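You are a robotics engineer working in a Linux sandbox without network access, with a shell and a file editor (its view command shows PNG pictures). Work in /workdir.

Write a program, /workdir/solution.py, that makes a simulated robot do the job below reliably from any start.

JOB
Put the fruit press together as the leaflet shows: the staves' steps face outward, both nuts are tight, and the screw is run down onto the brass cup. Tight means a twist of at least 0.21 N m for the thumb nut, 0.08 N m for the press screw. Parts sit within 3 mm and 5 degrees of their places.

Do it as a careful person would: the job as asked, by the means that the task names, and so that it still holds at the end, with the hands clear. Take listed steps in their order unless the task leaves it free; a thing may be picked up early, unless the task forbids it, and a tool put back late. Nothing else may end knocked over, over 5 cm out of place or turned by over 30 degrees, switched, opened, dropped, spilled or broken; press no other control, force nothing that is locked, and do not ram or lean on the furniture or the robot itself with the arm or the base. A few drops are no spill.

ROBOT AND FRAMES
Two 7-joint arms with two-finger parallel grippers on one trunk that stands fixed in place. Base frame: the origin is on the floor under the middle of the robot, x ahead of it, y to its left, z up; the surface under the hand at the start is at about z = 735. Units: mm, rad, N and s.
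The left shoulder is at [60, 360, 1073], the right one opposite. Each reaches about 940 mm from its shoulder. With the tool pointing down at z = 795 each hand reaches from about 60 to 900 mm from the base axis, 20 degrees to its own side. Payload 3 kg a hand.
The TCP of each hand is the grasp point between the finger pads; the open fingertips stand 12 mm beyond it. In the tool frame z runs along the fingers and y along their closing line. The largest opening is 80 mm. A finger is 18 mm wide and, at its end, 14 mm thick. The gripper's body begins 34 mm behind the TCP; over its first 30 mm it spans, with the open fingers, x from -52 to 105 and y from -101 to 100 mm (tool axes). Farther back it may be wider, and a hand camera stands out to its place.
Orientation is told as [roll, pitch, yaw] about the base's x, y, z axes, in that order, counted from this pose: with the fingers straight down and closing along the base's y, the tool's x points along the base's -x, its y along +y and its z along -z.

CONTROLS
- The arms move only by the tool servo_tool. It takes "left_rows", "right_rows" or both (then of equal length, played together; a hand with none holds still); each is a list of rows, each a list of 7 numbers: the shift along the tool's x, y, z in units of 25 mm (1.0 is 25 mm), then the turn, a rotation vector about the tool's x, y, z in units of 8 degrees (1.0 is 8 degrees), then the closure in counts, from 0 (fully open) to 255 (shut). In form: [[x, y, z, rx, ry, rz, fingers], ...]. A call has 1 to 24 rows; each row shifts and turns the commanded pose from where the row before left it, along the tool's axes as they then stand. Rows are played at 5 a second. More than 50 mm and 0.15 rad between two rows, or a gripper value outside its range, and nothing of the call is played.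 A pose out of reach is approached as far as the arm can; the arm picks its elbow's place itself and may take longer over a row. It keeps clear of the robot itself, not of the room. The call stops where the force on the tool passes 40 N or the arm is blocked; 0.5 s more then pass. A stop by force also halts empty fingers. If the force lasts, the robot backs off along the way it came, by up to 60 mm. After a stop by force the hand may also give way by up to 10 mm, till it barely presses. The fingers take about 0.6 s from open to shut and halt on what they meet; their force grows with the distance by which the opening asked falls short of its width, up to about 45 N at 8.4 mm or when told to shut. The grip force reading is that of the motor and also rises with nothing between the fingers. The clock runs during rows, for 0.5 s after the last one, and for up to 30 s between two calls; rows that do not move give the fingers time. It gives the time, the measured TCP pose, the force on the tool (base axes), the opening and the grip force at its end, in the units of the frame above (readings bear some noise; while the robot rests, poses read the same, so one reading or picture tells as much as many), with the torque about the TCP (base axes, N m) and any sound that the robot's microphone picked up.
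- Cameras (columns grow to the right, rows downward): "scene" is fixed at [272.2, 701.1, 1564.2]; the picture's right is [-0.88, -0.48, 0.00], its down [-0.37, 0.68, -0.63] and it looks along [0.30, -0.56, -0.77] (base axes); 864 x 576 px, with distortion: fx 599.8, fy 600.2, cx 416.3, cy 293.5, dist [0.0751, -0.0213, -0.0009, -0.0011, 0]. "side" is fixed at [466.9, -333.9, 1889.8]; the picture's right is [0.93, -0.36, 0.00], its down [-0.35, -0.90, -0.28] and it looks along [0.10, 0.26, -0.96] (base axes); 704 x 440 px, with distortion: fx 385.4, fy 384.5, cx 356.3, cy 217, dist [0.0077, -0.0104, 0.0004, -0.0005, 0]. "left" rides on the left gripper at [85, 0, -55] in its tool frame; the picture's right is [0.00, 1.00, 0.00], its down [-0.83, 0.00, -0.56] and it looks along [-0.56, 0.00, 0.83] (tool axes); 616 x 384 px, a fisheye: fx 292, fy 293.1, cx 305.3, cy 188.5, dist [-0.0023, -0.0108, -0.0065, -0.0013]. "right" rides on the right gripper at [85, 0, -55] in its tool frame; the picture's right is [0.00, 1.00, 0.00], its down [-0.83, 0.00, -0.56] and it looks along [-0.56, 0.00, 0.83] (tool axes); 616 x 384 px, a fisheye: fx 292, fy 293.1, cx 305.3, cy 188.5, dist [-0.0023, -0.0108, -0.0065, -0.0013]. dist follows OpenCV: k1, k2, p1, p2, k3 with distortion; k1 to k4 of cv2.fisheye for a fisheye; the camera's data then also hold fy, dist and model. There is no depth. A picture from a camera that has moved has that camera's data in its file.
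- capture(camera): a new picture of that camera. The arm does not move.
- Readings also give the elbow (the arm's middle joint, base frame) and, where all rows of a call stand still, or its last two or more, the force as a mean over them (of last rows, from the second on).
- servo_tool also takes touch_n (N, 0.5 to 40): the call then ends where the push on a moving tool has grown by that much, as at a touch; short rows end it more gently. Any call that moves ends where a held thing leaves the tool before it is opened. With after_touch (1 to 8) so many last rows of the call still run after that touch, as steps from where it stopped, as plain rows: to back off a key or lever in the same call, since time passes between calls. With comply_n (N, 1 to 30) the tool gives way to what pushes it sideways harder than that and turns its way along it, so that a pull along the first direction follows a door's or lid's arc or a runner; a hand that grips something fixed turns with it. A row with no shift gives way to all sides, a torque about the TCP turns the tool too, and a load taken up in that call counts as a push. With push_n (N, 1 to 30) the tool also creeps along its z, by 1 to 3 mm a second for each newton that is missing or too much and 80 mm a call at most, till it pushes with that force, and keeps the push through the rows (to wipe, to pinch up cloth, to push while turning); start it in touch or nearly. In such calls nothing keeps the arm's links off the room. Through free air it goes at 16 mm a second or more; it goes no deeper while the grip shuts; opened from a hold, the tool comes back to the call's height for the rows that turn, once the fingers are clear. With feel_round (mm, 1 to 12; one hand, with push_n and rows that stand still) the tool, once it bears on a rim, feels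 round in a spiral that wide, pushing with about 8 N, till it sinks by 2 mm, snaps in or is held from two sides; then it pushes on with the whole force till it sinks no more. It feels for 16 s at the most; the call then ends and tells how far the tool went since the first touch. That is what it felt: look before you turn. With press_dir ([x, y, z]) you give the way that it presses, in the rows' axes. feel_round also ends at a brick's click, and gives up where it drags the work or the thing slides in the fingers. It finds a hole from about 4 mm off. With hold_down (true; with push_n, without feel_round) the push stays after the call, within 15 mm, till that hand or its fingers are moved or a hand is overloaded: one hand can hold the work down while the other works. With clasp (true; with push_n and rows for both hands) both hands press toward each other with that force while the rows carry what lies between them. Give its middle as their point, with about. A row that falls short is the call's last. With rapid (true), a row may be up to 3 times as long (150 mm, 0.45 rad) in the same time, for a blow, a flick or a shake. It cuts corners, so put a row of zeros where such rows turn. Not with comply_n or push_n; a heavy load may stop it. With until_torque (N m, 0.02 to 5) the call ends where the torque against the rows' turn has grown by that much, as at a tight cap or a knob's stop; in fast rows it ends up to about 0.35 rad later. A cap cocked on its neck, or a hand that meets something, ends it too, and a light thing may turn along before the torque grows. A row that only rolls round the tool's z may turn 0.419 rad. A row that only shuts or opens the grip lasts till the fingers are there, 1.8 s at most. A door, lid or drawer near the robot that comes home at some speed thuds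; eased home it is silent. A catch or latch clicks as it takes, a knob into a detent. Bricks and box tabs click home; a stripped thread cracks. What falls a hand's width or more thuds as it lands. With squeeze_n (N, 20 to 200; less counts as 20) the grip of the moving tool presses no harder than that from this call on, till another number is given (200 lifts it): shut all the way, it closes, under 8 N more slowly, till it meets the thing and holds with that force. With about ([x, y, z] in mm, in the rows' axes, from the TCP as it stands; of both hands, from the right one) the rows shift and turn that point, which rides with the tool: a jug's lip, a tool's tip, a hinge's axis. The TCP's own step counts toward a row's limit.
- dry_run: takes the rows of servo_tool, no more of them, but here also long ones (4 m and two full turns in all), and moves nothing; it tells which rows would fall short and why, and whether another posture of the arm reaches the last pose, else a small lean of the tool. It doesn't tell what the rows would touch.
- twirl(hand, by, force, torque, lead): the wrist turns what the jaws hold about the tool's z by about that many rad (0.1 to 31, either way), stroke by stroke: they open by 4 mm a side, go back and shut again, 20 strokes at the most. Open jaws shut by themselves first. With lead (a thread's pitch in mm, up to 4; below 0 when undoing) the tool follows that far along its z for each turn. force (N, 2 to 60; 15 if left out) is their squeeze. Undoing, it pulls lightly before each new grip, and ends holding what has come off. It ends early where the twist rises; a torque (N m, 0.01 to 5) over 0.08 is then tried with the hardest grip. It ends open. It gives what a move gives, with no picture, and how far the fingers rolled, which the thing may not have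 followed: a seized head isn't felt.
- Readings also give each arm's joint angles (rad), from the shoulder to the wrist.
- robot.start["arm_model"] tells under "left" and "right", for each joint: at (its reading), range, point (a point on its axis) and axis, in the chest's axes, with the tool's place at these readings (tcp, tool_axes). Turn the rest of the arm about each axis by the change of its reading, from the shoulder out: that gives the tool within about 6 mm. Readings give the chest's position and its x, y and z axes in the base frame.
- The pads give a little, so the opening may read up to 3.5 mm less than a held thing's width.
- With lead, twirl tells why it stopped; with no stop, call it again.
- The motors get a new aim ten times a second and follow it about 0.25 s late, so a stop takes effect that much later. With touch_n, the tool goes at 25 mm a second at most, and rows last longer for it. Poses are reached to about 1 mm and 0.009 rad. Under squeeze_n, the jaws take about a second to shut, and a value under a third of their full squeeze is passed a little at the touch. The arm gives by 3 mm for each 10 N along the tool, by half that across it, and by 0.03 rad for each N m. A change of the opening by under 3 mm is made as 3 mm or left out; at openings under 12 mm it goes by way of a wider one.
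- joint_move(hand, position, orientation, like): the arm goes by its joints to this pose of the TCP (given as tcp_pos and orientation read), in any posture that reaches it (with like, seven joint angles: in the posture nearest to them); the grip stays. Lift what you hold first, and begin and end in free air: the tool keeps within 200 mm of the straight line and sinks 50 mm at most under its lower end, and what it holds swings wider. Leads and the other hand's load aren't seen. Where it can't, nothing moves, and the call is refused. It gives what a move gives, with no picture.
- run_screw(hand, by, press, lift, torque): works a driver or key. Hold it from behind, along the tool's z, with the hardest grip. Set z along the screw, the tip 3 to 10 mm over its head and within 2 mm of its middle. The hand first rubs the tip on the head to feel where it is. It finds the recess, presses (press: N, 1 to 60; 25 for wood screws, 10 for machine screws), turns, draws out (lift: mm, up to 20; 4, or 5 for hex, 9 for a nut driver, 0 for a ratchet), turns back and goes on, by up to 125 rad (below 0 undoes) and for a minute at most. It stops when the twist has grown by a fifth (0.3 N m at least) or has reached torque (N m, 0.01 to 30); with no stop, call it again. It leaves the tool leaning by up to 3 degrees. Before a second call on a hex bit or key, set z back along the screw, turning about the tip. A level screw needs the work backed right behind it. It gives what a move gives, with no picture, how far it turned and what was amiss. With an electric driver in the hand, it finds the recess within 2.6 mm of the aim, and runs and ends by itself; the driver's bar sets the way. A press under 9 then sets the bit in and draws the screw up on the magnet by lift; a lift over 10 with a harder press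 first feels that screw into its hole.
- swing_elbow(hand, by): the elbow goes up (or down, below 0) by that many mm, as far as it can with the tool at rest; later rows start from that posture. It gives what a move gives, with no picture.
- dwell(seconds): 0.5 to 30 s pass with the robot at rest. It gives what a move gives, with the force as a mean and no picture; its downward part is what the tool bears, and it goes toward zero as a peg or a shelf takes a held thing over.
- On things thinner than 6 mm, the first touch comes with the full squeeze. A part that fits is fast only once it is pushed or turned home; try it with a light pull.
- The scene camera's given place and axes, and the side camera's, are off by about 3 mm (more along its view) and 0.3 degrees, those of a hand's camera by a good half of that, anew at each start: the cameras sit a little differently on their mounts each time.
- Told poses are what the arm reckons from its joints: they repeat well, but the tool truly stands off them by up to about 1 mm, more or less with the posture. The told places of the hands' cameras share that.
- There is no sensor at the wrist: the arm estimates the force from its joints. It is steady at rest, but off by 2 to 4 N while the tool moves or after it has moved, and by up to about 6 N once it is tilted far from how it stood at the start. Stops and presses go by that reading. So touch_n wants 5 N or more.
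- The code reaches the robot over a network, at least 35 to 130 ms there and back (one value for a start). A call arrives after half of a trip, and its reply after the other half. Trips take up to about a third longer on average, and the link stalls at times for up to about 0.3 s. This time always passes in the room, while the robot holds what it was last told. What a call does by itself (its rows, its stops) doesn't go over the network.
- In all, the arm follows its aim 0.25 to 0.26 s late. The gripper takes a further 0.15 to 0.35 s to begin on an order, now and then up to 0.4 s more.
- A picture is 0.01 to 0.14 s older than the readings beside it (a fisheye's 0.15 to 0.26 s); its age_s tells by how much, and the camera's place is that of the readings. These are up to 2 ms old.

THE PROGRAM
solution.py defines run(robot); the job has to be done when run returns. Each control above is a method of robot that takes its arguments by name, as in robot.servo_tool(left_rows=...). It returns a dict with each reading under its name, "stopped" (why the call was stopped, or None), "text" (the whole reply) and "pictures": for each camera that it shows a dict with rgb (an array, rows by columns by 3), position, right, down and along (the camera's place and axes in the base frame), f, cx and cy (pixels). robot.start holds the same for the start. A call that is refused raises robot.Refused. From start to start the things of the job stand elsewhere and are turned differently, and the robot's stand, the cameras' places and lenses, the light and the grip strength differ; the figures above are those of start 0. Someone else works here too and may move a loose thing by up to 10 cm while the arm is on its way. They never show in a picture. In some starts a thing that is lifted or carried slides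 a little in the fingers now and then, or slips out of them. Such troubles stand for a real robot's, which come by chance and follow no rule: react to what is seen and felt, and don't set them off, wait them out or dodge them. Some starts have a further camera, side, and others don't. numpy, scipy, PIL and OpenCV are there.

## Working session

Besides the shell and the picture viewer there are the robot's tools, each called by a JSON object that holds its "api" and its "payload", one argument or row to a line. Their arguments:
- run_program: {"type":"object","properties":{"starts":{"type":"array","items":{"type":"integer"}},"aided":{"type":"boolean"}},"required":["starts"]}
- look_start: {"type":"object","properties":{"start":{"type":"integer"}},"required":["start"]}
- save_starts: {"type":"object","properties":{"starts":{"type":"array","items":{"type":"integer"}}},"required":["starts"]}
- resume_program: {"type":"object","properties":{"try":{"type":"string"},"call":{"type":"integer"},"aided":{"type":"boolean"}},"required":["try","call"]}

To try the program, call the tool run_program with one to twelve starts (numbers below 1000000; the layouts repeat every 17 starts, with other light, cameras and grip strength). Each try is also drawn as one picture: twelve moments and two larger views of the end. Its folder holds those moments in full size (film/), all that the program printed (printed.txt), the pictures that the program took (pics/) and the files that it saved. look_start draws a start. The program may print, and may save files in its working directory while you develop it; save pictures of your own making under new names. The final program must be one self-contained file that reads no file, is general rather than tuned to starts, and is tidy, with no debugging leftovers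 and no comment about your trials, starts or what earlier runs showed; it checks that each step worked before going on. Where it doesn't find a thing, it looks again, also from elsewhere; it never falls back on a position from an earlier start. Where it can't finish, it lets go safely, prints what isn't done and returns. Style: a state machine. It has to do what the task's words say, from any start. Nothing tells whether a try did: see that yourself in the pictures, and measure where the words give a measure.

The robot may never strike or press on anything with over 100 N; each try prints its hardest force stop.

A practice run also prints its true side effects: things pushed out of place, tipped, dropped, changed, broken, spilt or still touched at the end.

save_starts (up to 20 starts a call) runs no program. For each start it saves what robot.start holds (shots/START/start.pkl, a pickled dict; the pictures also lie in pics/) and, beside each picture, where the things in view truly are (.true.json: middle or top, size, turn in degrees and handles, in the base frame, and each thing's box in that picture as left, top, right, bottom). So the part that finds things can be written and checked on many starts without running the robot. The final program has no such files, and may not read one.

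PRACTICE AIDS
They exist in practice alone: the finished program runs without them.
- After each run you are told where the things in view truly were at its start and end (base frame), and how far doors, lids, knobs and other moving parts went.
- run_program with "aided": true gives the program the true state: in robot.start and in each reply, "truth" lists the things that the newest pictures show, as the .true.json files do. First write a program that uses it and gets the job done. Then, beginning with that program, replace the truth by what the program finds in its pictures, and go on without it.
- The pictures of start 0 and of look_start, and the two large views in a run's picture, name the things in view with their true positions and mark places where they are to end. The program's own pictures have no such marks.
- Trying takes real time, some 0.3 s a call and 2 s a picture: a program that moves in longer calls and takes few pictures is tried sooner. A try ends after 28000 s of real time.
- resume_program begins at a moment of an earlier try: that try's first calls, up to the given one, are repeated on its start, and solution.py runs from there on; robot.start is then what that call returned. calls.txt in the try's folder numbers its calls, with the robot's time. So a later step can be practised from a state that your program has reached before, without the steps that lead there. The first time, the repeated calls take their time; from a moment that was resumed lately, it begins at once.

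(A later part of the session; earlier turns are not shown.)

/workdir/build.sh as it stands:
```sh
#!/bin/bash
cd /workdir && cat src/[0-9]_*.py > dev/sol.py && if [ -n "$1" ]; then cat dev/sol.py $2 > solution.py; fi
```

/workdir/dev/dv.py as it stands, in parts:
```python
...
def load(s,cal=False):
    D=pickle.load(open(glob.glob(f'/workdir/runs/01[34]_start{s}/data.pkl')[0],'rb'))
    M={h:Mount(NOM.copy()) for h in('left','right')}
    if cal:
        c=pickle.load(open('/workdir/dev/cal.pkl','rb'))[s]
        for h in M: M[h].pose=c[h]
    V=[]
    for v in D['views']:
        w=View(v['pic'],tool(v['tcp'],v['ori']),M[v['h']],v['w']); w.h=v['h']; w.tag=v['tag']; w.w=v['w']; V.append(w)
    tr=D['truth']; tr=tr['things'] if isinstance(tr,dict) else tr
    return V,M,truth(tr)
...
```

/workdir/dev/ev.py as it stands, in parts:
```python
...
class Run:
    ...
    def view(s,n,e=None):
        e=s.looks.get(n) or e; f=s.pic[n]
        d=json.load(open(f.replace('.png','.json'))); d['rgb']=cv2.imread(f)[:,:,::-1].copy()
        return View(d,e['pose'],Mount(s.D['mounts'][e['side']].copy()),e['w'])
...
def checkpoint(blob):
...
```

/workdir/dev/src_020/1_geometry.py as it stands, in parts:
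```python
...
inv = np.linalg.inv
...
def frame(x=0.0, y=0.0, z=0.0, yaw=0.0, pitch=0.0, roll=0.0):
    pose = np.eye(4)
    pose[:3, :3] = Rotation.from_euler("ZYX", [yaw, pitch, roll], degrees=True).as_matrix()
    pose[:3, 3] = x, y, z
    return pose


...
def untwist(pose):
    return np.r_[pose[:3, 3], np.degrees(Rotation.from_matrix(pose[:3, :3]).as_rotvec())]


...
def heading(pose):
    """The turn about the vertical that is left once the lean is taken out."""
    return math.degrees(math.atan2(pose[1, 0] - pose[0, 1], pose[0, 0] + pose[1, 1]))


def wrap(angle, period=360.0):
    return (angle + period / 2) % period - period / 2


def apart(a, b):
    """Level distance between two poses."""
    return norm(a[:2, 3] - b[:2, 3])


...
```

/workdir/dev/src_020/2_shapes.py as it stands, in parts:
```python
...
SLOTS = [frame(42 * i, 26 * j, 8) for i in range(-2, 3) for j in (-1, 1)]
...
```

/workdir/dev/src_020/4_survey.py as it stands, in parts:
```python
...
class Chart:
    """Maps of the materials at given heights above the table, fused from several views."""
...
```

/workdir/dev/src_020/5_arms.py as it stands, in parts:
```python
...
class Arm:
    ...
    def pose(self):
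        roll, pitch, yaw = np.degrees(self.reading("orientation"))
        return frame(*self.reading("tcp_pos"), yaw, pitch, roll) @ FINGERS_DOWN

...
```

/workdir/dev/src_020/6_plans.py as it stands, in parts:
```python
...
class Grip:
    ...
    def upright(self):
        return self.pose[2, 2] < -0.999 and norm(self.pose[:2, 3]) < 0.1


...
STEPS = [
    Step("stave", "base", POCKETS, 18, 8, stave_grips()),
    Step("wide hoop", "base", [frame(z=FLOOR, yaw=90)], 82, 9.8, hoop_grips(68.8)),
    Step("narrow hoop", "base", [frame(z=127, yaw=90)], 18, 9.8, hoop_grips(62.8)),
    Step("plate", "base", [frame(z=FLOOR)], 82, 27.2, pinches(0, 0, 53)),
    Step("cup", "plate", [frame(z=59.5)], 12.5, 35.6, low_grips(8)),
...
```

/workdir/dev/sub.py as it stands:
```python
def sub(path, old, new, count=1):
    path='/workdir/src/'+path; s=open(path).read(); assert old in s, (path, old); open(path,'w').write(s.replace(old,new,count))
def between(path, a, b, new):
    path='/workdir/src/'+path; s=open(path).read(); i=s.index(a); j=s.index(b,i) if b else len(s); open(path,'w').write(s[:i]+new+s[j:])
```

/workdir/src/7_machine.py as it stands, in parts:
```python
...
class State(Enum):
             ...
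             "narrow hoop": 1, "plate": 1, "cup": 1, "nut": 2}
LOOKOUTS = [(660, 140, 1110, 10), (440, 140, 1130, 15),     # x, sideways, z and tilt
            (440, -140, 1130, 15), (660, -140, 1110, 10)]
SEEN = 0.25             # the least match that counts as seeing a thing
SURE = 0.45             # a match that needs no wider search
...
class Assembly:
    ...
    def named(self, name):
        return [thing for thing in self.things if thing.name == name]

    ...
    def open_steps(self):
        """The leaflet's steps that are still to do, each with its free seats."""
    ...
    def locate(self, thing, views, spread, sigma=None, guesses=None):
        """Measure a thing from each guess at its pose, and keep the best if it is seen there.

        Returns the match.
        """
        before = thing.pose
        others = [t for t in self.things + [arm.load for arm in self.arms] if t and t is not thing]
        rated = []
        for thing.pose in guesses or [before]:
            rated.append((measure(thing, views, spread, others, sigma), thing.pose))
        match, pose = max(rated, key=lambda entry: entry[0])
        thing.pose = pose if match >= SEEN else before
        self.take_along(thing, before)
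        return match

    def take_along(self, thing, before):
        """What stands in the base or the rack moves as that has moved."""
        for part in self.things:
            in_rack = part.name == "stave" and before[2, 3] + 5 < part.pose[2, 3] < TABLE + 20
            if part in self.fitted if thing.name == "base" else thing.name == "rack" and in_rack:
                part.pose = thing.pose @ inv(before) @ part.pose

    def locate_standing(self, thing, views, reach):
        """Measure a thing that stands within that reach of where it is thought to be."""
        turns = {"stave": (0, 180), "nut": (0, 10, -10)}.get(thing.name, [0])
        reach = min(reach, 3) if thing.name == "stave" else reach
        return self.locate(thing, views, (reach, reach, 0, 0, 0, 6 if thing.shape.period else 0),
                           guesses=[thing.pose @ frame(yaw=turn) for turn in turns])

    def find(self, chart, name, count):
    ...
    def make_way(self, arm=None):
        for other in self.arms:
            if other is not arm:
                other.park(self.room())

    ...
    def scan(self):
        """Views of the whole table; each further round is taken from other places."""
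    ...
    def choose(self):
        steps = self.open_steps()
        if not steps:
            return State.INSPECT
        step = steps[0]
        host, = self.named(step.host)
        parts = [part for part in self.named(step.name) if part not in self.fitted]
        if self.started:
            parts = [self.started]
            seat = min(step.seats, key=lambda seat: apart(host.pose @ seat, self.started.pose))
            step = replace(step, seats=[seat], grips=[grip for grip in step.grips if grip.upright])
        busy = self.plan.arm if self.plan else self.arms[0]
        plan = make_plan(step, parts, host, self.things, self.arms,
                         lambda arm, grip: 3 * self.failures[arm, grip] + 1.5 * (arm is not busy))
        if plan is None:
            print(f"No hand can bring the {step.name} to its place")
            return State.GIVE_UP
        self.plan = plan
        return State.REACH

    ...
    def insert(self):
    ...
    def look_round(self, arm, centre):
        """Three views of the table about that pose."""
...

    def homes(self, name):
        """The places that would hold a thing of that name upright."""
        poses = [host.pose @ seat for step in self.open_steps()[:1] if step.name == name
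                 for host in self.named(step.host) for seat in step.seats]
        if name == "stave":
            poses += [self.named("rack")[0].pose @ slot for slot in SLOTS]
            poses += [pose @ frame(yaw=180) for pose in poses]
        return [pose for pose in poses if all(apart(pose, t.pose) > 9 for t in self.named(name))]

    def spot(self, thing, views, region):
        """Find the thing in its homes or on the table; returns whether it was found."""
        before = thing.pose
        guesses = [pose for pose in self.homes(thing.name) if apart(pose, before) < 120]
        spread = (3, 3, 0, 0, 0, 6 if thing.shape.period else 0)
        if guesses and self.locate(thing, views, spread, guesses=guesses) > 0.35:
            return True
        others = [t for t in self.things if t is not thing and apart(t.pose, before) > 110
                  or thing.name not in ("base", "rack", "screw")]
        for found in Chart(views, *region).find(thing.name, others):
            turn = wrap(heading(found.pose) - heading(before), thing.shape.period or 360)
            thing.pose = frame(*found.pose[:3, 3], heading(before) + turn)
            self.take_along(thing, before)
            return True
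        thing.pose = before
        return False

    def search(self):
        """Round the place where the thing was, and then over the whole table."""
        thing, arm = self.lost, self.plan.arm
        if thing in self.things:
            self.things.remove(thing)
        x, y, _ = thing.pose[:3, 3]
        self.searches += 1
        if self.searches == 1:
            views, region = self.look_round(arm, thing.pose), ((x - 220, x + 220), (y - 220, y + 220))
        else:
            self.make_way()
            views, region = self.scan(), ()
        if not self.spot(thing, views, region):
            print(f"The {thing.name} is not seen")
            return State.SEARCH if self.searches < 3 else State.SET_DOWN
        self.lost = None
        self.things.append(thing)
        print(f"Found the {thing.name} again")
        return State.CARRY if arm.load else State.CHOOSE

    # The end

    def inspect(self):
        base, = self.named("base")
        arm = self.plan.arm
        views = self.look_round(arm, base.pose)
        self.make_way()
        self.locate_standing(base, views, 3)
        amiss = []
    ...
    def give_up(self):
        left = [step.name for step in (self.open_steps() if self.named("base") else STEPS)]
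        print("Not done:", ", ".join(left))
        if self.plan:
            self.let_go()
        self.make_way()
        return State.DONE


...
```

```bash
cd /workdir; cat > /tmp/e.py <<'EOF'
import sys; sys.path.insert(0,'/workdir/dev')
from sub import *
F='7_machine.py'
between(F,'        self.take_along(thing, before)\n        return match','    def locate_standing','''        for part in self.fitted if thing.name == "base" else []:
            part.pose = thing.pose @ inv(before) @ part.pose
        return match

''')
sub(F,'''            print(f"No hand can bring the {step.name} to its place")
            return State.GIVE_UP''','''            print(f"No hand can bring the {step.name} to its place")
            return State.GIVE_UP''')
between(F,'    def homes(self, name):','    # The end','''    def homes(self, name):
        """The free places that would hold a thing of that name upright."""
        poses = [host.pose @ seat for step in self.open_steps()[:1] if step.name == name
                 for host in self.named(step.host) for seat in step.seats]
        if name == "stave":
            poses += [self.named("rack")[0].pose @ slot for slot in SLOTS]
            poses += [pose @ frame(yaw=180) for pose in poses]
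        if name == "screw":
            poses += [self.named("block")[0].pose @ frame(yaw=yaw) for yaw in range(0, 180, 12)]
        return [pose for pose in poses if all(apart(pose, t.pose) > 9 for t in self.named(name))]

    def spot(self, thing, views, region):
        """Find the thing in one of its homes or on the table; returns whether it was found."""
        before = thing.pose
        guesses = [pose for pose in self.homes(thing.name) if apart(pose, before) < 120]
        spread = (3, 3, 0, 0, 0, 6 if thing.shape.period else 0)
        if guesses and self.locate(thing, views, spread, guesses=guesses) > 0.35:
            return True
        riders = self.fitted if thing.name == "base" else [
            t for t in self.things if HOLDERS.get(t.name) == thing.name and t not in self.fitted]
        others = [t for t in self.things if t is not thing and t not in riders]
        for found in Chart(views, *region).find(thing.name, others):
            turn = wrap(heading(found.pose) - heading(before), thing.shape.period or 360)
            thing.pose = frame(*found.pose[:3, 3], heading(before) + turn)
            for rider in riders:
                rider.pose = thing.pose @ inv(before) @ rider.pose
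            return True
        thing.pose = before
        return False

    def search(self):
        """Round the place where the thing was, and then over the whole table."""
        thing, arm = self.lost, self.plan.arm
        if thing in self.things:
            self.things.remove(thing)
        self.searches += 1
        if self.searches == 1:
            views = self.look_round(arm, thing.pose)
            region = [(middle - 220, middle + 220) for middle in thing.pose[:2, 3]]
        else:
            self.make_way()
            views, region = self.scan(), []
        for holder in self.named(HOLDERS.get(thing.name)):
            if apart(holder.pose, thing.pose) < 120 and self.locate_standing(holder, views, 3) < SEEN:
                self.spot(holder, views, region)
        if not self.spot(thing, views, region):
            print(f"The {thing.name} is not seen")
            return State.SEARCH if self.searches < 3 else State.SET_DOWN
        self.lost = None
        self.things.append(thing)
        print(f"Found the {thing.name} again")
        return State.CARRY if arm.load else State.CHOOSE

''')
sub(F,'''LOOKOUTS = [''','''HOLDERS = {"stave": "rack", "screw": "block"}
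LOOKOUTS = [''')
sub(F,'''        left = [step.name for step in (self.open_steps() if self.named("base") else STEPS)]
        print("Not done:", ", ".join(left))
''','''        fitted = Counter(part.name for part in self.fitted)
        print("Not done:", ", ".join(step.name for step in STEPS if fitted[step.name] < len(step.seats)))
''')
EOF
python3 /tmp/e.py; ./build.sh 1 dev/dbg.py; cd dev; python3 - <<'EOF'
from ev import *
import time
R=Run('020_start18')
# offline test of spot() on the recorded search views
C=[c for c in R.D['checks'] if c[1]=='SEARCH']
print([c[0] for c in C])
for c in C:
    A=checkpoint(c[2]); ns=[n for n in sorted(R.looks) if n>c[0]][:3]
    views=[R.view(n) for n in ns]
    thing=A.lost; rack,=A.named('rack')
    print('rack match',A.locate_standing(rack,views,3))
    true=rack.pose.copy()
    T=frame(40,-60,0)@true@frame(yaw=20)@inv(true)
    for t in A.things:
        if t.name in('rack','stave') and t not in A.fitted: t.pose=T@t.pose
    t0=time.time()
    print('moved rack match',A.locate_standing(rack,views,3), A.spot(rack,views,[(m-220,m+220) for m in thing.pose[:2,3]]), untwist(inv(true)@rack.pose).round(1), A.spot(thing,views,[(m-220,m+220) for m in thing.pose[:2,3]]), thing.pose[:3,3].round(1), time.time()-t0)
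EOF
```

```text
[59, 74, 174]
rack match 0.8861609530822407
moved rack match 0.22437641947840686 True [-0. -0.  0.  0.  0.  0.] True [631.4  31.7 743. ] 2.8869128227233887
rack match 0.8854796634926381
moved rack match 0.20035785808605014 True [-0. -0.  0.  0.  0.  0.] True [631.8  31.9 743. ] 2.3962628841400146
rack match 0.9060273447503967
moved rack match 0.12911186033242464 True [-0. -0.  0.  0.  0. -0.] True [547.7  29.7 743. ] 3.1287992000579834
```

```bash
cd /workdir; cat > /tmp/e.py <<'EOF'
import sys; sys.path.insert(0,'/workdir/dev')
from sub import *
F='7_machine.py'
sub(F,"self.locate_standing(holder, views, 3) < SEEN","self.locate_standing(holder, views, 3) < SURE")
sub(F,'''        guesses = [pose for pose in self.homes(thing.name) if apart(pose, before) < 120]
''','''        guesses = [before] + [pose for pose in self.homes(thing.name) if apart(pose, before) < 120]
''')
sub(F,"if guesses and self.locate(thing, views, spread, guesses=guesses) > 0.35","if self.locate(thing, views, spread, guesses=guesses) > 0.35")
EOF
python3 /tmp/e.py; ./build.sh 1 dev/dbg.py; python3 -c "import solution"
```

```text
(no output)
```

{"api": "run_program", "payload": {
  "starts": [36,37,38,40,42,43]
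}}

```text
start 36: the program ran to its end; ended at 1113 s after 428 calls; force stops 0; side effects: none; picture: runs/021_start36/film.png
truly, at the start (base frame, mm): press base middle [664.0, -75.0, 837.0], turned -10.0 degrees; stave middle [502.0, 175.0, 793.0], turned -89.0 degrees; stave middle [503.0, 123.0, 793.0], turned -89.0 degrees; stave middle [544.0, 176.0, 793.0], turned -89.0 degrees; stave middle [545.0, 124.0, 793.0], turned -89.0 degrees; stave middle [586.0, 176.0, 793.0], turned -89.0 degrees; stave middle [587.0, 124.0, 793.0], turned -89.0 degrees; stave middle [628.0, 177.0, 793.0], turned -89.0 degrees; stave middle [629.0, 125.0, 793.0], turned -89.0 degrees; stave middle [670.0, 177.0, 793.0], turned -89.0 degrees; stave middle [671.0, 125.0, 793.0], turned -89.0 degrees; wide hoop middle [525.0, 331.0, 743.0], turned -39.0 degrees; narrow hoop middle [807.0, 207.0, 743.0], turned -64.0 degrees; pressing plate middle [461.0, -318.0, 771.0], turned -85.0 degrees; thrust cup middle [465.0, -179.0, 743.0], turned 159.0 degrees; press beam middle [698.0, -426.0, 748.0], turned -80.0 degrees
truly, at the end (base frame, mm): press base middle [664.0, -75.0, 837.0], turned -10.0 degrees; stave middle [656.0, -120.0, 830.0], turned -10.0 degrees; stave middle [705.0, -26.0, 830.0], turned 135.0 degrees; stave middle [641.0, -15.0, 830.0], turned -154.0 degrees; stave middle [715.0, -91.0, 830.0], turned 62.0 degrees; stave middle [610.0, -73.0, 830.0], turned -82.0 degrees; stave middle [626.0, -105.0, 830.0], turned -45.0 degrees; stave middle [721.0, -57.0, 830.0], turned 98.0 degrees; stave middle [616.0, -39.0, 830.0], turned -118.0 degrees; stave middle [690.0, -116.0, 830.0], turned 26.0 degrees; stave middle [675.0, -10.0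, 830.0], turned 170.0 degrees; wide hoop middle [667.0, -65.0, 806.0], turned 80.0 degrees; narrow hoop middle [666.0, -65.0, 870.0], turned -100.0 degrees; pressing plate middle [666.0, -65.0, 834.0], turned -95.0 degrees; thrust cup middle [666.0, -65.0, 866.0], turned 119.0 degrees; press beam middle [665.0, -66.0, 920.0], turned 170.0 degrees
The nut is tight: 0.61 N m
The nut is tight: 0.32 N m
The screw is tight: 0.37 N m
Out of place: stave
time 1112.6 cpu 91

start 37: the program ran to its end; ended at 1222 s after 474 calls; force stops 0; side effects: none; picture: runs/021_start37/film.png
truly, at the start (base frame, mm): press base middle [717.0, -7.0, 837.0], turned -91.0 degrees; stave middle [547.0, 250.0, 793.0], turned -92.0 degrees; stave middle [546.0, 198.0, 793.0], turned -92.0 degrees; stave middle [589.0, 249.0, 793.0], turned -92.0 degrees; stave middle [588.0, 197.0, 793.0], turned -92.0 degrees; stave middle [631.0, 247.0, 793.0], turned -92.0 degrees; stave middle [630.0, 195.0, 793.0], turned -92.0 degrees; stave middle [673.0, 246.0, 793.0], turned -92.0 degrees; stave middle [672.0, 194.0, 793.0], turned -92.0 degrees; stave middle [715.0, 245.0, 793.0], turned -92.0 degrees; stave middle [714.0, 193.0, 793.0], turned -92.0 degrees; wide hoop middle [545.0, 419.0, 743.0], turned 89.0 degrees; narrow hoop middle [783.0, 434.0, 743.0], turned -59.0 degrees; pressing plate middle [508.0, -96.0, 771.0], turned 28.0 degrees; thrust cup middle [541.0, -228.0, 743.0], turned 119.0 degrees; press beam middle [682.0, -387.0, 748.0], turned -64.0 degrees
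truly, at the end (base frame, mm): press base middle [716.0, -7.0, 837.0], turned -91.0 degrees; stave middle [709.0, 47.0, 830.0], turned -163.0 degrees; stave middle [771.0, -40.0, 830.0], turned 54.0 degrees; stave middle [744.0, 46.0, 830.0], turned 161.0 degrees; stave middle [743.0, -60.0, 830.0], turned 18.0 degrees; stave middle [681.0, 27.0, 830.0], turned -126.0 degrees; stave middle [680.0, -39.0, 830.0], turned -54.0 degrees; stave middle [782.0, -7.0, 830.0], turned 89.0 degrees; stave middle [708.0, -60.0, 830.0], turned -18.0 degrees; stave middle [771.0, 26.0, 830.0], turned 125.0 degrees; stave middle [670.0, -6.0, 830.0], turned -91.0 degrees; wide hoop middle [726.0, -7.0, 806.0], turned 0.0 degrees; narrow hoop middle [726.0, -7.0, 870.0], turned -1.0 degrees; pressing plate middle [726.0, -7.0, 834.0], turned 68.0 degrees; thrust cup middle [726.0, -7.0, 866.0], turned -112.0 degrees; press beam middle [726.0, -7.0, 920.0], turned -91.0 degrees
CARRY: the stave has slipped out of the fingers
Found the stave again
The nut is tight: 0.31 N m
The nut is tight: 0.42 N m
CARRY: the screw has slipped out of the fingers
Found the screw again
ALIGN: the screw has slid in the fingers
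The screw is tight: 0.34 N m
Out of place: stave, stave
time 1221.6 cpu 100

start 38: the program ran to its end; ended at 1132 s after 425 calls; force stops 0; side effects: none; picture: runs/021_start38/film.png
truly, at the start (base frame, mm): press base middle [622.0, 3.0, 837.0], turned -85.0 degrees; stave middle [556.0, 231.0, 793.0], turned -90.0 degrees; stave middle [556.0, 179.0, 793.0], turned -90.0 degrees; stave middle [598.0, 231.0, 793.0], turned -90.0 degrees; stave middle [598.0, 179.0, 793.0], turned -90.0 degrees; stave middle [640.0, 231.0, 793.0], turned -90.0 degrees; stave middle [640.0, 179.0, 793.0], turned -90.0 degrees; stave middle [682.0, 231.0, 793.0], turned -90.0 degrees; stave middle [682.0, 179.0, 793.0], turned -90.0 degrees; stave middle [724.0, 231.0, 793.0], turned -90.0 degrees; stave middle [724.0, 179.0, 793.0], turned -90.0 degrees; wide hoop middle [591.0, 378.0, 743.0], turned -24.0 degrees; narrow hoop middle [840.0, 366.0, 743.0], turned -2.0 degrees; pressing plate middle [485.0, -214.0, 771.0], turned -146.0 degrees; thrust cup middle [818.0, -89.0, 743.0], turned -96.0 degrees; press beam middle [780.0, -256.0, 748.0], turned -91.0 degrees
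truly, at the end (base frame, mm): press base middle [621.0, 3.0, 837.0], turned -86.0 degrees; stave middle [610.0, 56.0, 830.0], turned -158.0 degrees; stave middle [644.0, 58.0, 830.0], turned 166.0 degrees; stave middle [584.0, 33.0, 830.0], turned -122.0 degrees; stave middle [618.0, -50.0, 830.0], turned -14.0 degrees; stave middle [652.0, -48.0, 830.0], turned 22.0 degrees; stave middle [576.0, 0.0, 830.0], turned -86.0 degrees; stave middle [687.0, 8.0, 830.0], turned 95.0 degrees; stave middle [674.0, 40.0, 830.0], turned 130.0 degrees; stave middle [679.0, -25.0, 830.0], turned 59.0 degrees; stave middle [588.0, -32.0, 830.0], turned -50.0 degrees; wide hoop middle [631.0, 3.0, 806.0], turned -175.0 degrees; narrow hoop middle [632.0, 3.0, 870.0], turned 4.0 degrees; pressing plate middle [630.0, 5.0, 834.0], turned -92.0 degrees; thrust cup middle [630.0, 5.0, 866.0], turned -111.0 degrees; press beam middle [631.0, 5.0, 920.0], turned -86.0 degrees
The nut is tight: 0.49 N m
The nut is tight: 0.43 N m
The screw is tight: 0.33 N m
Out of place: stave
time 1131.8 cpu 89

start 40: the program ran to its end; ended at 1172 s after 454 calls; force stops 0; side effects: none; picture: runs/021_start40/film.png
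truly, at the start (base frame, mm): press base middle [630.0, -98.0, 837.0], turned -92.0 degrees; stave middle [590.0, 175.0, 793.0], turned -97.0 degrees; stave middle [584.0, 123.0, 793.0], turned -97.0 degrees; stave middle [632.0, 170.0, 793.0], turned -97.0 degrees; stave middle [626.0, 118.0, 793.0], turned -97.0 degrees; stave middle [673.0, 165.0, 793.0], turned -97.0 degrees; stave middle [667.0, 113.0, 793.0], turned -97.0 degrees; stave middle [715.0, 160.0, 793.0], turned -97.0 degrees; stave middle [709.0, 109.0, 793.0], turned -97.0 degrees; stave middle [757.0, 155.0, 793.0], turned -97.0 degrees; stave middle [751.0, 104.0, 793.0], turned -97.0 degrees; wide hoop middle [495.0, 312.0, 743.0], turned 86.0 degrees; narrow hoop middle [714.0, 333.0, 743.0], turned 114.0 degrees; pressing plate middle [487.0, -342.0, 771.0], turned 180.0 degrees; thrust cup middle [853.0, -144.0, 743.0], turned -162.0 degrees; press beam middle [833.0, -444.0, 748.0], turned 89.0 degrees
truly, at the end (base frame, mm): press base middle [629.0, -98.0, 837.0], turned -92.0 degrees; stave middle [655.0, -152.0, 830.0], turned 16.0 degrees; stave middle [684.0, -132.0, 830.0], turned 52.0 degrees; stave middle [620.0, -151.0, 830.0], turned -20.0 degrees; stave middle [593.0, -129.0, 830.0], turned -56.0 degrees; stave middle [595.0, -64.0, 830.0], turned -128.0 degrees; stave middle [686.0, -67.0, 830.0], turned 123.0 degrees; stave middle [695.0, -101.0, 830.0], turned 88.0 degrees; stave middle [624.0, -45.0, 830.0], turned -164.0 degrees; stave middle [584.0, -96.0, 830.0], turned -92.0 degrees; stave middle [659.0, -46.0, 830.0], turned 159.0 degrees; wide hoop middle [640.0, -99.0, 806.0], turned -2.0 degrees; narrow hoop middle [640.0, -99.0, 870.0], turned -2.0 degrees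; pressing plate middle [640.0, -99.0, 834.0], turned 178.0 degrees; thrust cup middle [639.0, -99.0, 866.0], turned -146.0 degrees; press beam middle [640.0, -98.0, 920.0], turned 88.0 degrees
CARRY: the stave has slipped out of the fingers
Found the stave again
The nut is tight: 0.53 N m
The nut is tight: 0.54 N m
The screw is tight: 0.73 N m
Out of place: stave
time 1172.2 cpu 95

start 42: the program ran to its end; ended at 1172 s after 438 calls; force stops 0; side effects: none; picture: runs/021_start42/film.png
truly, at the start (base frame, mm): press base middle [619.0, -151.0, 837.0], turned -91.0 degrees; stave middle [505.0, 77.0, 793.0], turned -92.0 degrees; stave middle [503.0, 25.0, 793.0], turned -92.0 degrees; stave middle [547.0, 75.0, 793.0], turned -92.0 degrees; stave middle [545.0, 23.0, 793.0], turned -92.0 degrees; stave middle [589.0, 74.0, 793.0], turned -92.0 degrees; stave middle [587.0, 22.0, 793.0], turned -92.0 degrees; stave middle [631.0, 73.0, 793.0], turned -92.0 degrees; stave middle [629.0, 21.0, 793.0], turned -92.0 degrees; stave middle [673.0, 71.0, 793.0], turned -92.0 degrees; stave middle [671.0, 19.0, 793.0], turned -92.0 degrees; wide hoop middle [530.0, 236.0, 743.0], turned -49.0 degrees; narrow hoop middle [715.0, 225.0, 743.0], turned -33.0 degrees; pressing plate middle [541.0, -355.0, 771.0], turned 96.0 degrees; thrust cup middle [500.0, -499.0, 743.0], turned 60.0 degrees; press beam middle [725.0, -439.0, 748.0], turned -94.0 degrees
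truly, at the end (base frame, mm): press base middle [618.0, -151.0, 837.0], turned -92.0 degrees; stave middle [609.0, -204.0, 830.0], turned -20.0 degrees; stave middle [584.0, -117.0, 830.0], turned -127.0 degrees; stave middle [644.0, -205.0, 830.0], turned 16.0 degrees; stave middle [684.0, -153.0, 830.0], turned 88.0 degrees; stave middle [673.0, -185.0, 830.0], turned 53.0 degrees; stave middle [674.0, -120.0, 830.0], turned 124.0 degrees; stave middle [647.0, -99.0, 830.0], turned 160.0 degrees; stave middle [582.0, -183.0, 830.0], turned -56.0 degrees; stave middle [613.0, -98.0, 830.0], turned -164.0 degrees; stave middle [573.0, -150.0, 830.0], turned -92.0 degrees; wide hoop middle [628.0, -150.0, 806.0], turned 179.0 degrees; narrow hoop middle [629.0, -151.0, 870.0], turned -1.0 degrees; pressing plate middle [630.0, -152.0, 834.0], turned 155.0 degrees; thrust cup middle [631.0, -153.0, 866.0], turned -21.0 degrees; press beam middle [629.0, -151.0, 920.0], turned -91.0 degrees
INSERT: the stave did not go in
INSERT: the stave did not go in
ALIGN: the stave has slid in the fingers
The nut is tight: 0.33 N m
The nut is tight: 0.53 N m
The screw is tight: 0.41 N m
Out of place: stave
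time 1171.6 cpu 93

start 43: the program ran to its end; ended at 1454 s after 575 calls; force stops 0; side effects: none; picture: runs/021_start43/film.png
truly, at the start (base frame, mm): press base middle [604.0, -22.0, 837.0], turned -91.0 degrees; stave middle [477.0, 274.0, 793.0], turned -102.0 degrees; stave middle [466.0, 223.0, 793.0], turned -102.0 degrees; stave middle [519.0, 265.0, 793.0], turned -102.0 degrees; stave middle [508.0, 214.0, 793.0], turned -102.0 degrees; stave middle [560.0, 256.0, 793.0], turned -102.0 degrees; stave middle [549.0, 205.0, 793.0], turned -102.0 degrees; stave middle [601.0, 247.0, 793.0], turned -102.0 degrees; stave middle [590.0, 196.0, 793.0], turned -102.0 degrees; stave middle [642.0, 238.0, 793.0], turned -102.0 degrees; stave middle [631.0, 188.0, 793.0], turned -102.0 degrees; wide hoop middle [570.0, 476.0, 743.0], turned -96.0 degrees; narrow hoop middle [846.0, 382.0, 743.0], turned -4.0 degrees; pressing plate middle [460.0, -234.0, 771.0], turned 40.0 degrees; thrust cup middle [447.0, -347.0, 743.0], turned -93.0 degrees; press beam middle [783.0, -113.0, 748.0], turned 98.0 degrees
truly, at the end (base frame, mm): press base middle [603.0, -21.0, 837.0], turned -91.0 degrees; stave middle [658.0, -55.0, 830.0], turned 53.0 degrees; stave middle [595.0, -74.0, 830.0], turned -20.0 degrees; stave middle [669.0, -23.0, 830.0], turned 89.0 degrees; stave middle [659.0, 11.0, 830.0], turned 125.0 degrees; stave middle [569.0, 12.0, 830.0], turned -126.0 degrees; stave middle [632.0, 31.0, 830.0], turned 161.0 degrees; stave middle [597.0, 32.0, 830.0], turned -163.0 degrees; stave middle [558.0, -21.0, 830.0], turned -91.0 degrees; stave middle [630.0, -75.0, 830.0], turned 17.0 degrees; stave middle [568.0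, -54.0, 830.0], turned -56.0 degrees; wide hoop middle [615.0, -22.0, 806.0], turned -1.0 degrees; narrow hoop middle [614.0, -22.0, 870.0], turned -1.0 degrees; pressing plate middle [614.0, -21.0, 834.0], turned 9.0 degrees; thrust cup middle [615.0, -21.0, 866.0], turned -93.0 degrees; press beam middle [613.0, -22.0, 920.0], turned 88.0 degrees
CARRY: the wide hoop has slipped out of the fingers
Found the wide hoop again
ALIGN: the wide hoop has slid in the fingers
INSERT: the wide hoop did not go in
INSERT: the wide hoop did not go in
ALIGN: the wide hoop has slid in the fingers
INSERT: the wide hoop did not go in
INSERT: the wide hoop did not go in
CARRY: the beam has slipped out of the fingers
Found the beam again
ALIGN: the beam has slid in the fingers
The nut is tight: 0.54 N m
The nut is tight: 0.50 N m
The screw is tight: 0.53 N m
The press is put together
time 1454.3 cpu 110
```

```bash
cd /workdir; sed -n '/===== wide hoop/,/===== narrow/p' runs/021_start43/log.txt | cut -c1-200 | grep -v "^CARRY\|^RECOVER\|^ALIGN\|^GRASP\|^REACH"
```

```text
===== wide hoop left grip [84.1 0.0 16.9 0.0 0.0 30.0] 0 seat [0 0 63 -0 -0 -90]
  #170 t359 l 24  [574.3 353.5 852.5 -110.4 0.0 27.0] F[-0.2 -1.0 0.5] Tz 0.12 w 24.3  
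  #171 t360 l 6  [564.7 394.1 797.5 -95.7 0.1 30.0] F[-1.0 1.2 -1.2] Tz -0.03 w 24.3  
    @172 wide hoop m0.64 [0.8 0.1 0.0 0.0 0.0 -0.1] -> [570.5 476.4 735.0 -95.7]
  #174 t364 l 12 touch_n=8 [561.9 392.2 751.9 -95.7 0.1 30.0] F[-1.3 0.6 -1.6] Tz 0.08 w 24.3  
    @175 wide hoop m0.53 [0.4 -0.1 0.0 0.0 0.0 0.0] -> [570.4 476.0 735.0 -95.7]
  #176 t365 l 1  [561.9 392.3 751.7 -95.7 0.1 30.0] F[-1.1 0.6 -1.6] Tz 0.06 w 9.9  
  #177 t366 l 4  [561.7 392.7 776.2 -95.7 -0.1 29.9] F[-2.1 -0.2 -2.4] Tz 0.06 w 9.9  
  #178 t369 l 22  [550.6 252.7 910.7 -124.5 -0.0 30.2] F[-1.5 -0.8 -0.5] Tz 0.11 w 0.0  stopped in row 7 (left hand): the held thing left the tool
  !!! the wide hoop has slipped out of the fingers
  #179 t370 l 1  [550.8 253.1 910.6 -124.5 0.0 30.1] F[-2.3 0.2 -0.1] Tz -0.07 w 25.9  
  #180 t372 l 5  [550.9 252.8 955.3 -124.5 0.0 30.1] F[-1.2 -2.1 -0.5] Tz 0.0 w 25.9  
SEARCH after #180 cpu 74
  #181 t376 l 18  [498.2 329.4 1015.4 -4.3 -0.4 10.0] F[0.3 -0.6 -1.2] Tz 0.12 w 80.0  
  #183 t378 l 10  [516.7 292.5 1014.8 56.2 0.3 9.7] F[1.0 1.1 -1.5] Tz -0.17 w 80.0  
  #185 t383 l 18  [520.4 362.5 1014.7 -64.2 0.2 10.0] F[0.3 -0.1 1.6] Tz 0.07 w 80.0  
    @186 wide hoop m0.07 [0.0 0.0 0.0 -0.0 -0.0 0.0] -> [598.3 322.0 894.1 -124.5]
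CHOOSE after #186 cpu 76
===== wide hoop left grip [82.9 0.0 16.4 0.0 0.0 20.0] 0 seat [0 0 63 -0 -0 -90]
  #187 t389 l 21  [601.6 447.3 796.1 69.1 -0.1 20.3] F[-1.0 -0.8 -2.6] Tz 0.03 w 25.9  
    @188 wide hoop m0.66 [0.4 -0.1 0.0 0.0 0.0 -0.0] -> [572.9 370.6 735.0 69.1]
  #190 t392 l 11 touch_n=8 [602.5 448.4 751.2 69.1 0.4 19.9] F[-0.8 -2.0 -1.8] Tz -0.1 w 25.9  
    @191 wide hoop m0.54 [0.1 0.5 0.0 0.0 0.0 -0.1] -> [572.6 370.9 735.0 69.0]
  #192 t393 l 1  [602.5 448.4 751.1 69.2 0.3 20.0] F[-1.0 -2.1 -1.8] Tz -0.13 w 9.9  
  #193 t395 l 4  [602.0 448.0 775.1 69.1 0.4 19.7] F[-0.9 -1.8 -4.4] Tz -0.13 w 9.9  
  #194 t400 l 24  [555.5 136.5 961.4 -97.3 0.2 19.8] F[-1.0 1.2 -3.3] Tz -0.09 w 9.9  
  #195 t405 l 22  [532.5 -20.2 918.0 -180.8 0.4 20.1] F[-2.6 0.8 -2.4] Tz -0.27 w 9.9  
    @196 wide hoop(held) m0.43 [0.5 -0.0 -0.3 -0.0 -0.1 0.1] -> [0.5 -0.0 -0.3 -0.0 -0.1 0.1]
    @196 wide hoop(held) m0.51 [5.4 -0.1 -4.7 0.1 -4.6 -0.2] -> [6.0 -0.1 -5.0 0.1 -4.7 -0.0]
    @196 base m0.70 [-0.2 0.1 -0.1 0.0 0.0 -0.1] -> [613.6 -21.9 734.7 -91.1]
  !!! the wide hoop has slid in the fingers
  #197 t410 l 4  [532.5 -20.3 942.1 -180.8 0.4 20.1] F[-1.9 -0.3 -4.0] Tz 0.0 w 9.9  
  #198 t411 l 3  [528.3 -20.2 908.7 -181.1 0.0 24.5] F[-1.2 -2.3 -2.3] Tz 0.02 w 9.9  
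    @199 wide hoop(held) m0.49 [0.2 -0.1 -0.1 -0.1 -0.3 0.0] -> [6.2 -0.2 -5.1 -0.0 -5.0 -0.0]
    @199 base m0.67 [-0.2 0.1 0.2 0.0 0.0 0.1] -> [613.7 -21.7 734.9 -91.0]
INSERT after #199 cpu 80
  #200 t413 l 6 touch_n=10 [526.7 -20.7 893.0 -181.1 -0.0 25.0] F[-0.6 -1.5 -1.6] Tz 0.1 w 9.9  
  #201 t418 l 24 touch_n=6 [528.0 -19.9 827.3 -180.7 -0.2 25.2] F[0.1 0.3 -4.2] Tz -0.04 w 9.9  
  #202 t420 l 9 touch_n=6 [528.5 -20.0 813.0 -180.6 -0.2 25.3] F[-1.2 -1.3 0.5] Tz -0.1 w 9.9  stopped in row 7 (left hand): TOUCH
  #203 t421 l 6 touch_n=6 [527.8 -20.1 812.8 -181.1 -0.2 25.1] F[-1.0 -0.1 0.3] Tz -0.07 w 9.9  stopped in row 4 (left hand): TOUCH
  #204 t427 l 2 push_n=8 feel_round=3 [530.6 -20.3 813.0 -181.7 -0.1 25.0] F[-1.4 -1.3 -2.3] Tz -0.15 w 9.9  the left tool went since the first touch: [3.4, 0.0, 0.3]|stopped in row 2 (left hand): it 
  !!! the wide hoop did not go in
  #205 t429 l 4  [531.7 -20.3 837.3 -181.7 -0.1 24.9] F[-2.4 -0.6 -3.3] Tz -0.24 w 9.9  
  #206 t431 l 10  [527.3 -20.4 909.1 -181.2 -0.4 25.1] F[-1.4 0.1 -2.5] Tz -0.15 w 9.9  
    @207 wide hoop(held) m0.49 [0.1 -0.1 -0.0 0.0 0.1 0.1] -> [6.2 -0.3 -5.2 -0.0 -4.9 0.0]
    @207 base m0.69 [-0.0 -0.1 -0.0 0.0 0.0 0.0] -> [613.6 -21.7 734.9 -91.0]
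INSERT after #207 cpu 80
  #208 t433 l 6 touch_n=10 [526.9 -20.6 892.3 -180.6 0.1 24.9] F[-0.9 -3.6 -2.7] Tz 0.09 w 9.9  
  #209 t439 l 24 touch_n=6 [527.6 -20.4 825.4 -181.0 0.1 25.2] F[2.2 0.1 -1.5] Tz -0.12 w 9.9  stopped in row 24 (left hand): TOUCH
  #210 t441 l 10 touch_n=6 [528.4 -20.0 821.5 -181.0 0.0 24.8] F[4.4 -3.0 0.1] Tz -0.2 w 9.9  stopped in row 5 (left hand): TOUCH
  #211 t442 l 9 touch_n=6 [529.5 -20.6 816.6 -180.9 0.1 25.1] F[3.3 -0.6 -0.9] Tz -0.33 w 9.6  stopped in row 6 (left hand): TOUCH
  #212 t444 l 7 touch_n=6 [529.0 -20.1 816.1 -180.9 0.2 25.6] F[3.4 -2.0 -0.8] Tz -0.3 w 9.6  stopped in row 4 (left hand): TOUCH
  #213 t461 l 2 push_n=8 feel_round=3 [529.1 -20.5 811.7 -179.0 0.6 27.0] F[-10.7 -5.0 5.4] Tz -0.29 w 9.6  the left tool went since the first touch: [0.1, 0.0, -3.5]
  !!! the wide hoop did not go in
  #214 t462 l 4  [530.1 -17.8 830.0 -178.5 0.5 26.2] F[-8.7 -4.8 -3.2] Tz -0.36 w 9.9  
  #215 t466 l 13  [530.0 -18.8 910.2 -180.2 0.0 25.3] F[-1.1 -1.6 -2.6] Tz 0.13 w 9.6  
    @216 wide hoop(held) m0.17 [0.0 -0.0 0.0 -0.0 -0.0 0.0] -> [6.2 -0.3 -5.2 -0.0 -4.9 0.0]
    @216 wide hoop(held) m0.48 [4.8 -0.3 -6.2 -0.6 6.1 0.7] -> [11.6 -0.5 -10.9 -0.6 1.2 0.7]
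    @216 base m0.69 [0.1 0.0 -0.1 0.0 0.0 -0.1] -> [613.6 -21.8 734.8 -91.1]
  !!! the wide hoop has slid in the fingers
  #217 t470 l 4  [530.3 -18.6 934.3 -180.1 -0.0 25.3] F[-2.4 -1.1 -3.1] Tz -0.04 w 9.6  
  #218 t476 l 24  [572.7 244.8 903.5 -41.4 -0.3 21.7] F[-0.8 -0.5 -2.7] Tz -0.05 w 9.6  
  #219 t480 l 18  [606.1 455.5 797.8 69.5 -0.6 18.6] F[-0.3 0.6 -4.4] Tz 0.0 w 9.6  
    @220 wide hoop(held) m0.49 [-0.1 -0.3 0.1 -0.1 -0.1 0.0] -> [11.5 -0.8 -10.9 -0.7 1.1 0.7]
INSERT after #220 cpu 83
  #221 t481 l 3 touch_n=10 [603.9 455.6 793.5 69.7 -0.6 19.0] F[0.1 -2.4 -3.6] Tz -0.11 w 9.6  
  #222 t486 l 23 touch_n=6 [604.1 454.6 751.4 70.3 -0.3 18.9] F[-2.2 -0.4 -1.3] Tz -0.17 w 9.6  stopped in row 18 (left hand): TOUCH
  #223 t487 l 9 touch_n=6 [603.9 455.4 751.6 69.8 -0.3 18.7] F[-2.2 -0.2 -1.5] Tz -0.18 w 9.6  stopped in row 4 (left hand): TOUCH
  #224 t504 l 2 push_n=8 feel_round=3 [606.8 456.6 751.4 70.1 -0.2 18.7] F[-0.3 1.2 2.9] Tz -0.17 w 9.9  the left tool went since the first touch: [2.9, 1.0, -0.1]
  !!! the wide hoop did not go in
  #225 t505 l 4  [605.8 455.1 772.6 69.6 -0.5 19.0] F[-0.3 -0.6 -3.9] Tz -0.14 w 9.9  
  #226 t507 l 5  [604.2 455.1 797.3 70.1 -0.5 18.7] F[0.7 -0.3 -3.6] Tz -0.08 w 9.9  
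    @227 wide hoop(held) m0.49 [-0.5 -0.0 0.6 0.3 -0.9 -0.3] -> [11.0 -0.8 -10.2 -0.4 0.2 0.4]
INSERT after #227 cpu 83
  #228 t508 l 3 touch_n=10 [604.2 455.4 794.3 69.3 -0.3 19.9] F[-0.7 0.2 -5.4] Tz 0.02 w 9.9  
  #229 t512 l 23 touch_n=6 [604.3 455.5 751.4 69.7 -0.3 19.7] F[1.1 -0.7 -2.8] Tz -0.11 w 9.9  stopped in row 18 (left hand): TOUCH
  #230 t513 l 8 touch_n=6 [604.0 455.4 751.4 69.3 0.1 19.8] F[0.3 1.7 -0.4] Tz -0.04 w 9.9  stopped in row 3 (left hand): TOUCH
  #231 t530 l 2 push_n=8 feel_round=3 [606.7 453.9 750.2 68.3 -0.1 19.8] F[1.0 1.6 3.4] Tz -0.05 w 9.9  the left tool went since the first touch: [2.8, -1.3, -1.3]
  !!! the wide hoop did not go in
  #232 t532 l 4  [605.6 453.3 772.4 69.3 -0.2 20.0] F[0.4 -0.8 -3.1] Tz -0.19 w 9.9  
  #233 t533 l 5  [604.0 455.1 797.2 69.3 -0.2 20.0] F[-0.7 -0.9 -3.1] Tz -0.15 w 9.9  
    @234 wide hoop(held) m0.35 [-1.4 0.1 1.6 -0.3 -5.6 0.4] -> [9.6 -0.6 -8.7 -0.7 -5.4 0.8]
    @234 wide hoop(held) m0.48 [-3.4 -0.0 4.0 0.5 1.9 -0.5] -> [5.8 -0.7 -5.0 -0.1 -3.6 0.3]
INSERT after #234 cpu 87
  #235 t538 l 3 touch_n=10 [603.0 451.4 800.4 69.8 -0.1 23.3] F[-0.6 0.1 -4.1] Tz -0.27 w 9.9  
  #236 t543 l 22 touch_n=6 [603.2 452.3 750.2 69.2 0.2 23.4] F[0.1 -1.2 -2.9] Tz -0.23 w 9.9  stopped in row 20 (left hand): TOUCH
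  #237 t544 l 6 touch_n=6 [602.8 452.0 750.2 69.1 -0.2 23.5] F[-0.1 -1.2 -2.5] Tz -0.21 w 9.9  stopped in row 3 (left hand): TOUCH
  #238 t561 l 2 push_n=8 feel_round=3 [602.3 448.7 749.9 68.1 -0.0 23.5] F[1.1 -0.6 6.4] Tz -0.02 w 9.6  the left tool went since the first touch: [-0.5, -3.5, -0.2]
RELEASE after #238 cpu 87
  #239 t563 l 1  [602.2 448.7 750.0 68.2 -0.0 23.7] F[-0.6 -0.6 -0.5] Tz 0.05 w 25.9  
  #240 t565 l 5  [601.1 448.2 792.3 69.6 0.0 23.5] F[0.2 -0.7 -2.0] Tz -0.1 w 25.9  
CHOOSE after #240 cpu 87
===== wide hoop left grip [84.8 0.0 17.0 0.0 0.0 38.0] 0 seat [0 0 63 -0 -0 -90]
  #241 t566 l 4  [603.1 450.5 796.8 68.7 -0.2 38.0] F[-0.9 -0.1 -2.8] Tz -0.14 w 25.9  
    @242 wide hoop m0.70 [-0.8 1.2 0.0 0.0 0.0 -0.8] -> [571.1 370.6 735.0 68.3]
  #243 t569 l 11 touch_n=8 [602.9 449.3 751.8 68.4 0.1 38.4] F[-0.2 0.9 -2.1] Tz 0.06 w 25.9  
    @244 wide hoop m0.62 [-0.2 -0.4 0.0 0.0 0.0 0.1] -> [571.4 370.3 735.0 68.3]
  #245 t570 l 1  [602.9 449.2 751.9 68.4 0.1 38.4] F[0.1 0.9 -2.3] Tz 0.1 w 9.6  
  #246 t572 l 4  [602.8 449.3 776.1 68.4 0.2 38.0] F[-1.8 -0.4 -4.3] Tz -0.03 w 9.6  
  #247 t577 l 24  [554.0 137.3 961.6 -97.3 0.1 37.8] F[-2.6 0.3 -2.1] Tz 0.02 w 9.6  
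  #248 t582 l 18  [529.2 -20.1 917.8 -181.0 0.0 38.0] F[-2.8 -0.6 -4.0] Tz 0.05 w 9.6  
    @249 wide hoop(held) m0.50 [-0.2 0.0 0.2 0.2 -0.1 0.3] -> [-0.2 0.0 0.2 0.2 -0.1 0.3]
    @249 base m0.65 [0.0 0.0 0.0 0.0 0.0 0.0] -> [613.6 -21.8 734.9 -91.0]
INSERT after #249 cpu 88
  #250 t584 l 6 touch_n=10 [528.9 -20.5 901.0 -180.9 0.5 38.0] F[-2.9 -2.8 -1.5] Tz 0.05 w 9.6  
  #251 t589 l 24 touch_n=6 [530.5 -20.8 832.0 -180.9 0.4 38.0] F[-1.2 -2.3 -3.2] Tz 0.01 w 9.6  
  #252 t591 l 8 touch_n=6 [530.5 -20.9 815.0 -180.9 0.3 38.5] F[-3.3 0.4 -1.4] Tz -0.02 w 9.6  stopped in row 8 (left hand): TOUCH
RELEASE after #252 cpu 88
  #253 t592 l 1  [530.5 -20.9 815.0 -180.8 0.2 38.5] F[-3.0 0.0 -2.1] Tz 0.03 w 25.6  
  #254 t594 l 6  [530.2 -20.6 900.2 -180.8 0.2 38.5] F[-2.6 -3.4 -2.3] Tz 0.19 w 25.6  
    @255 wide hoop m0.47 [0.2 -0.3 0.2 0.0 -0.2 0.3] -> [615.2 -22.2 798.6 179.2]
CHOOSE after #255 cpu 88
===== narrow hoop left grip [75.2 0.0 15.4 0.0 0.0 10.0] 0 seat [0 0 127 -0 -0 -90]
```

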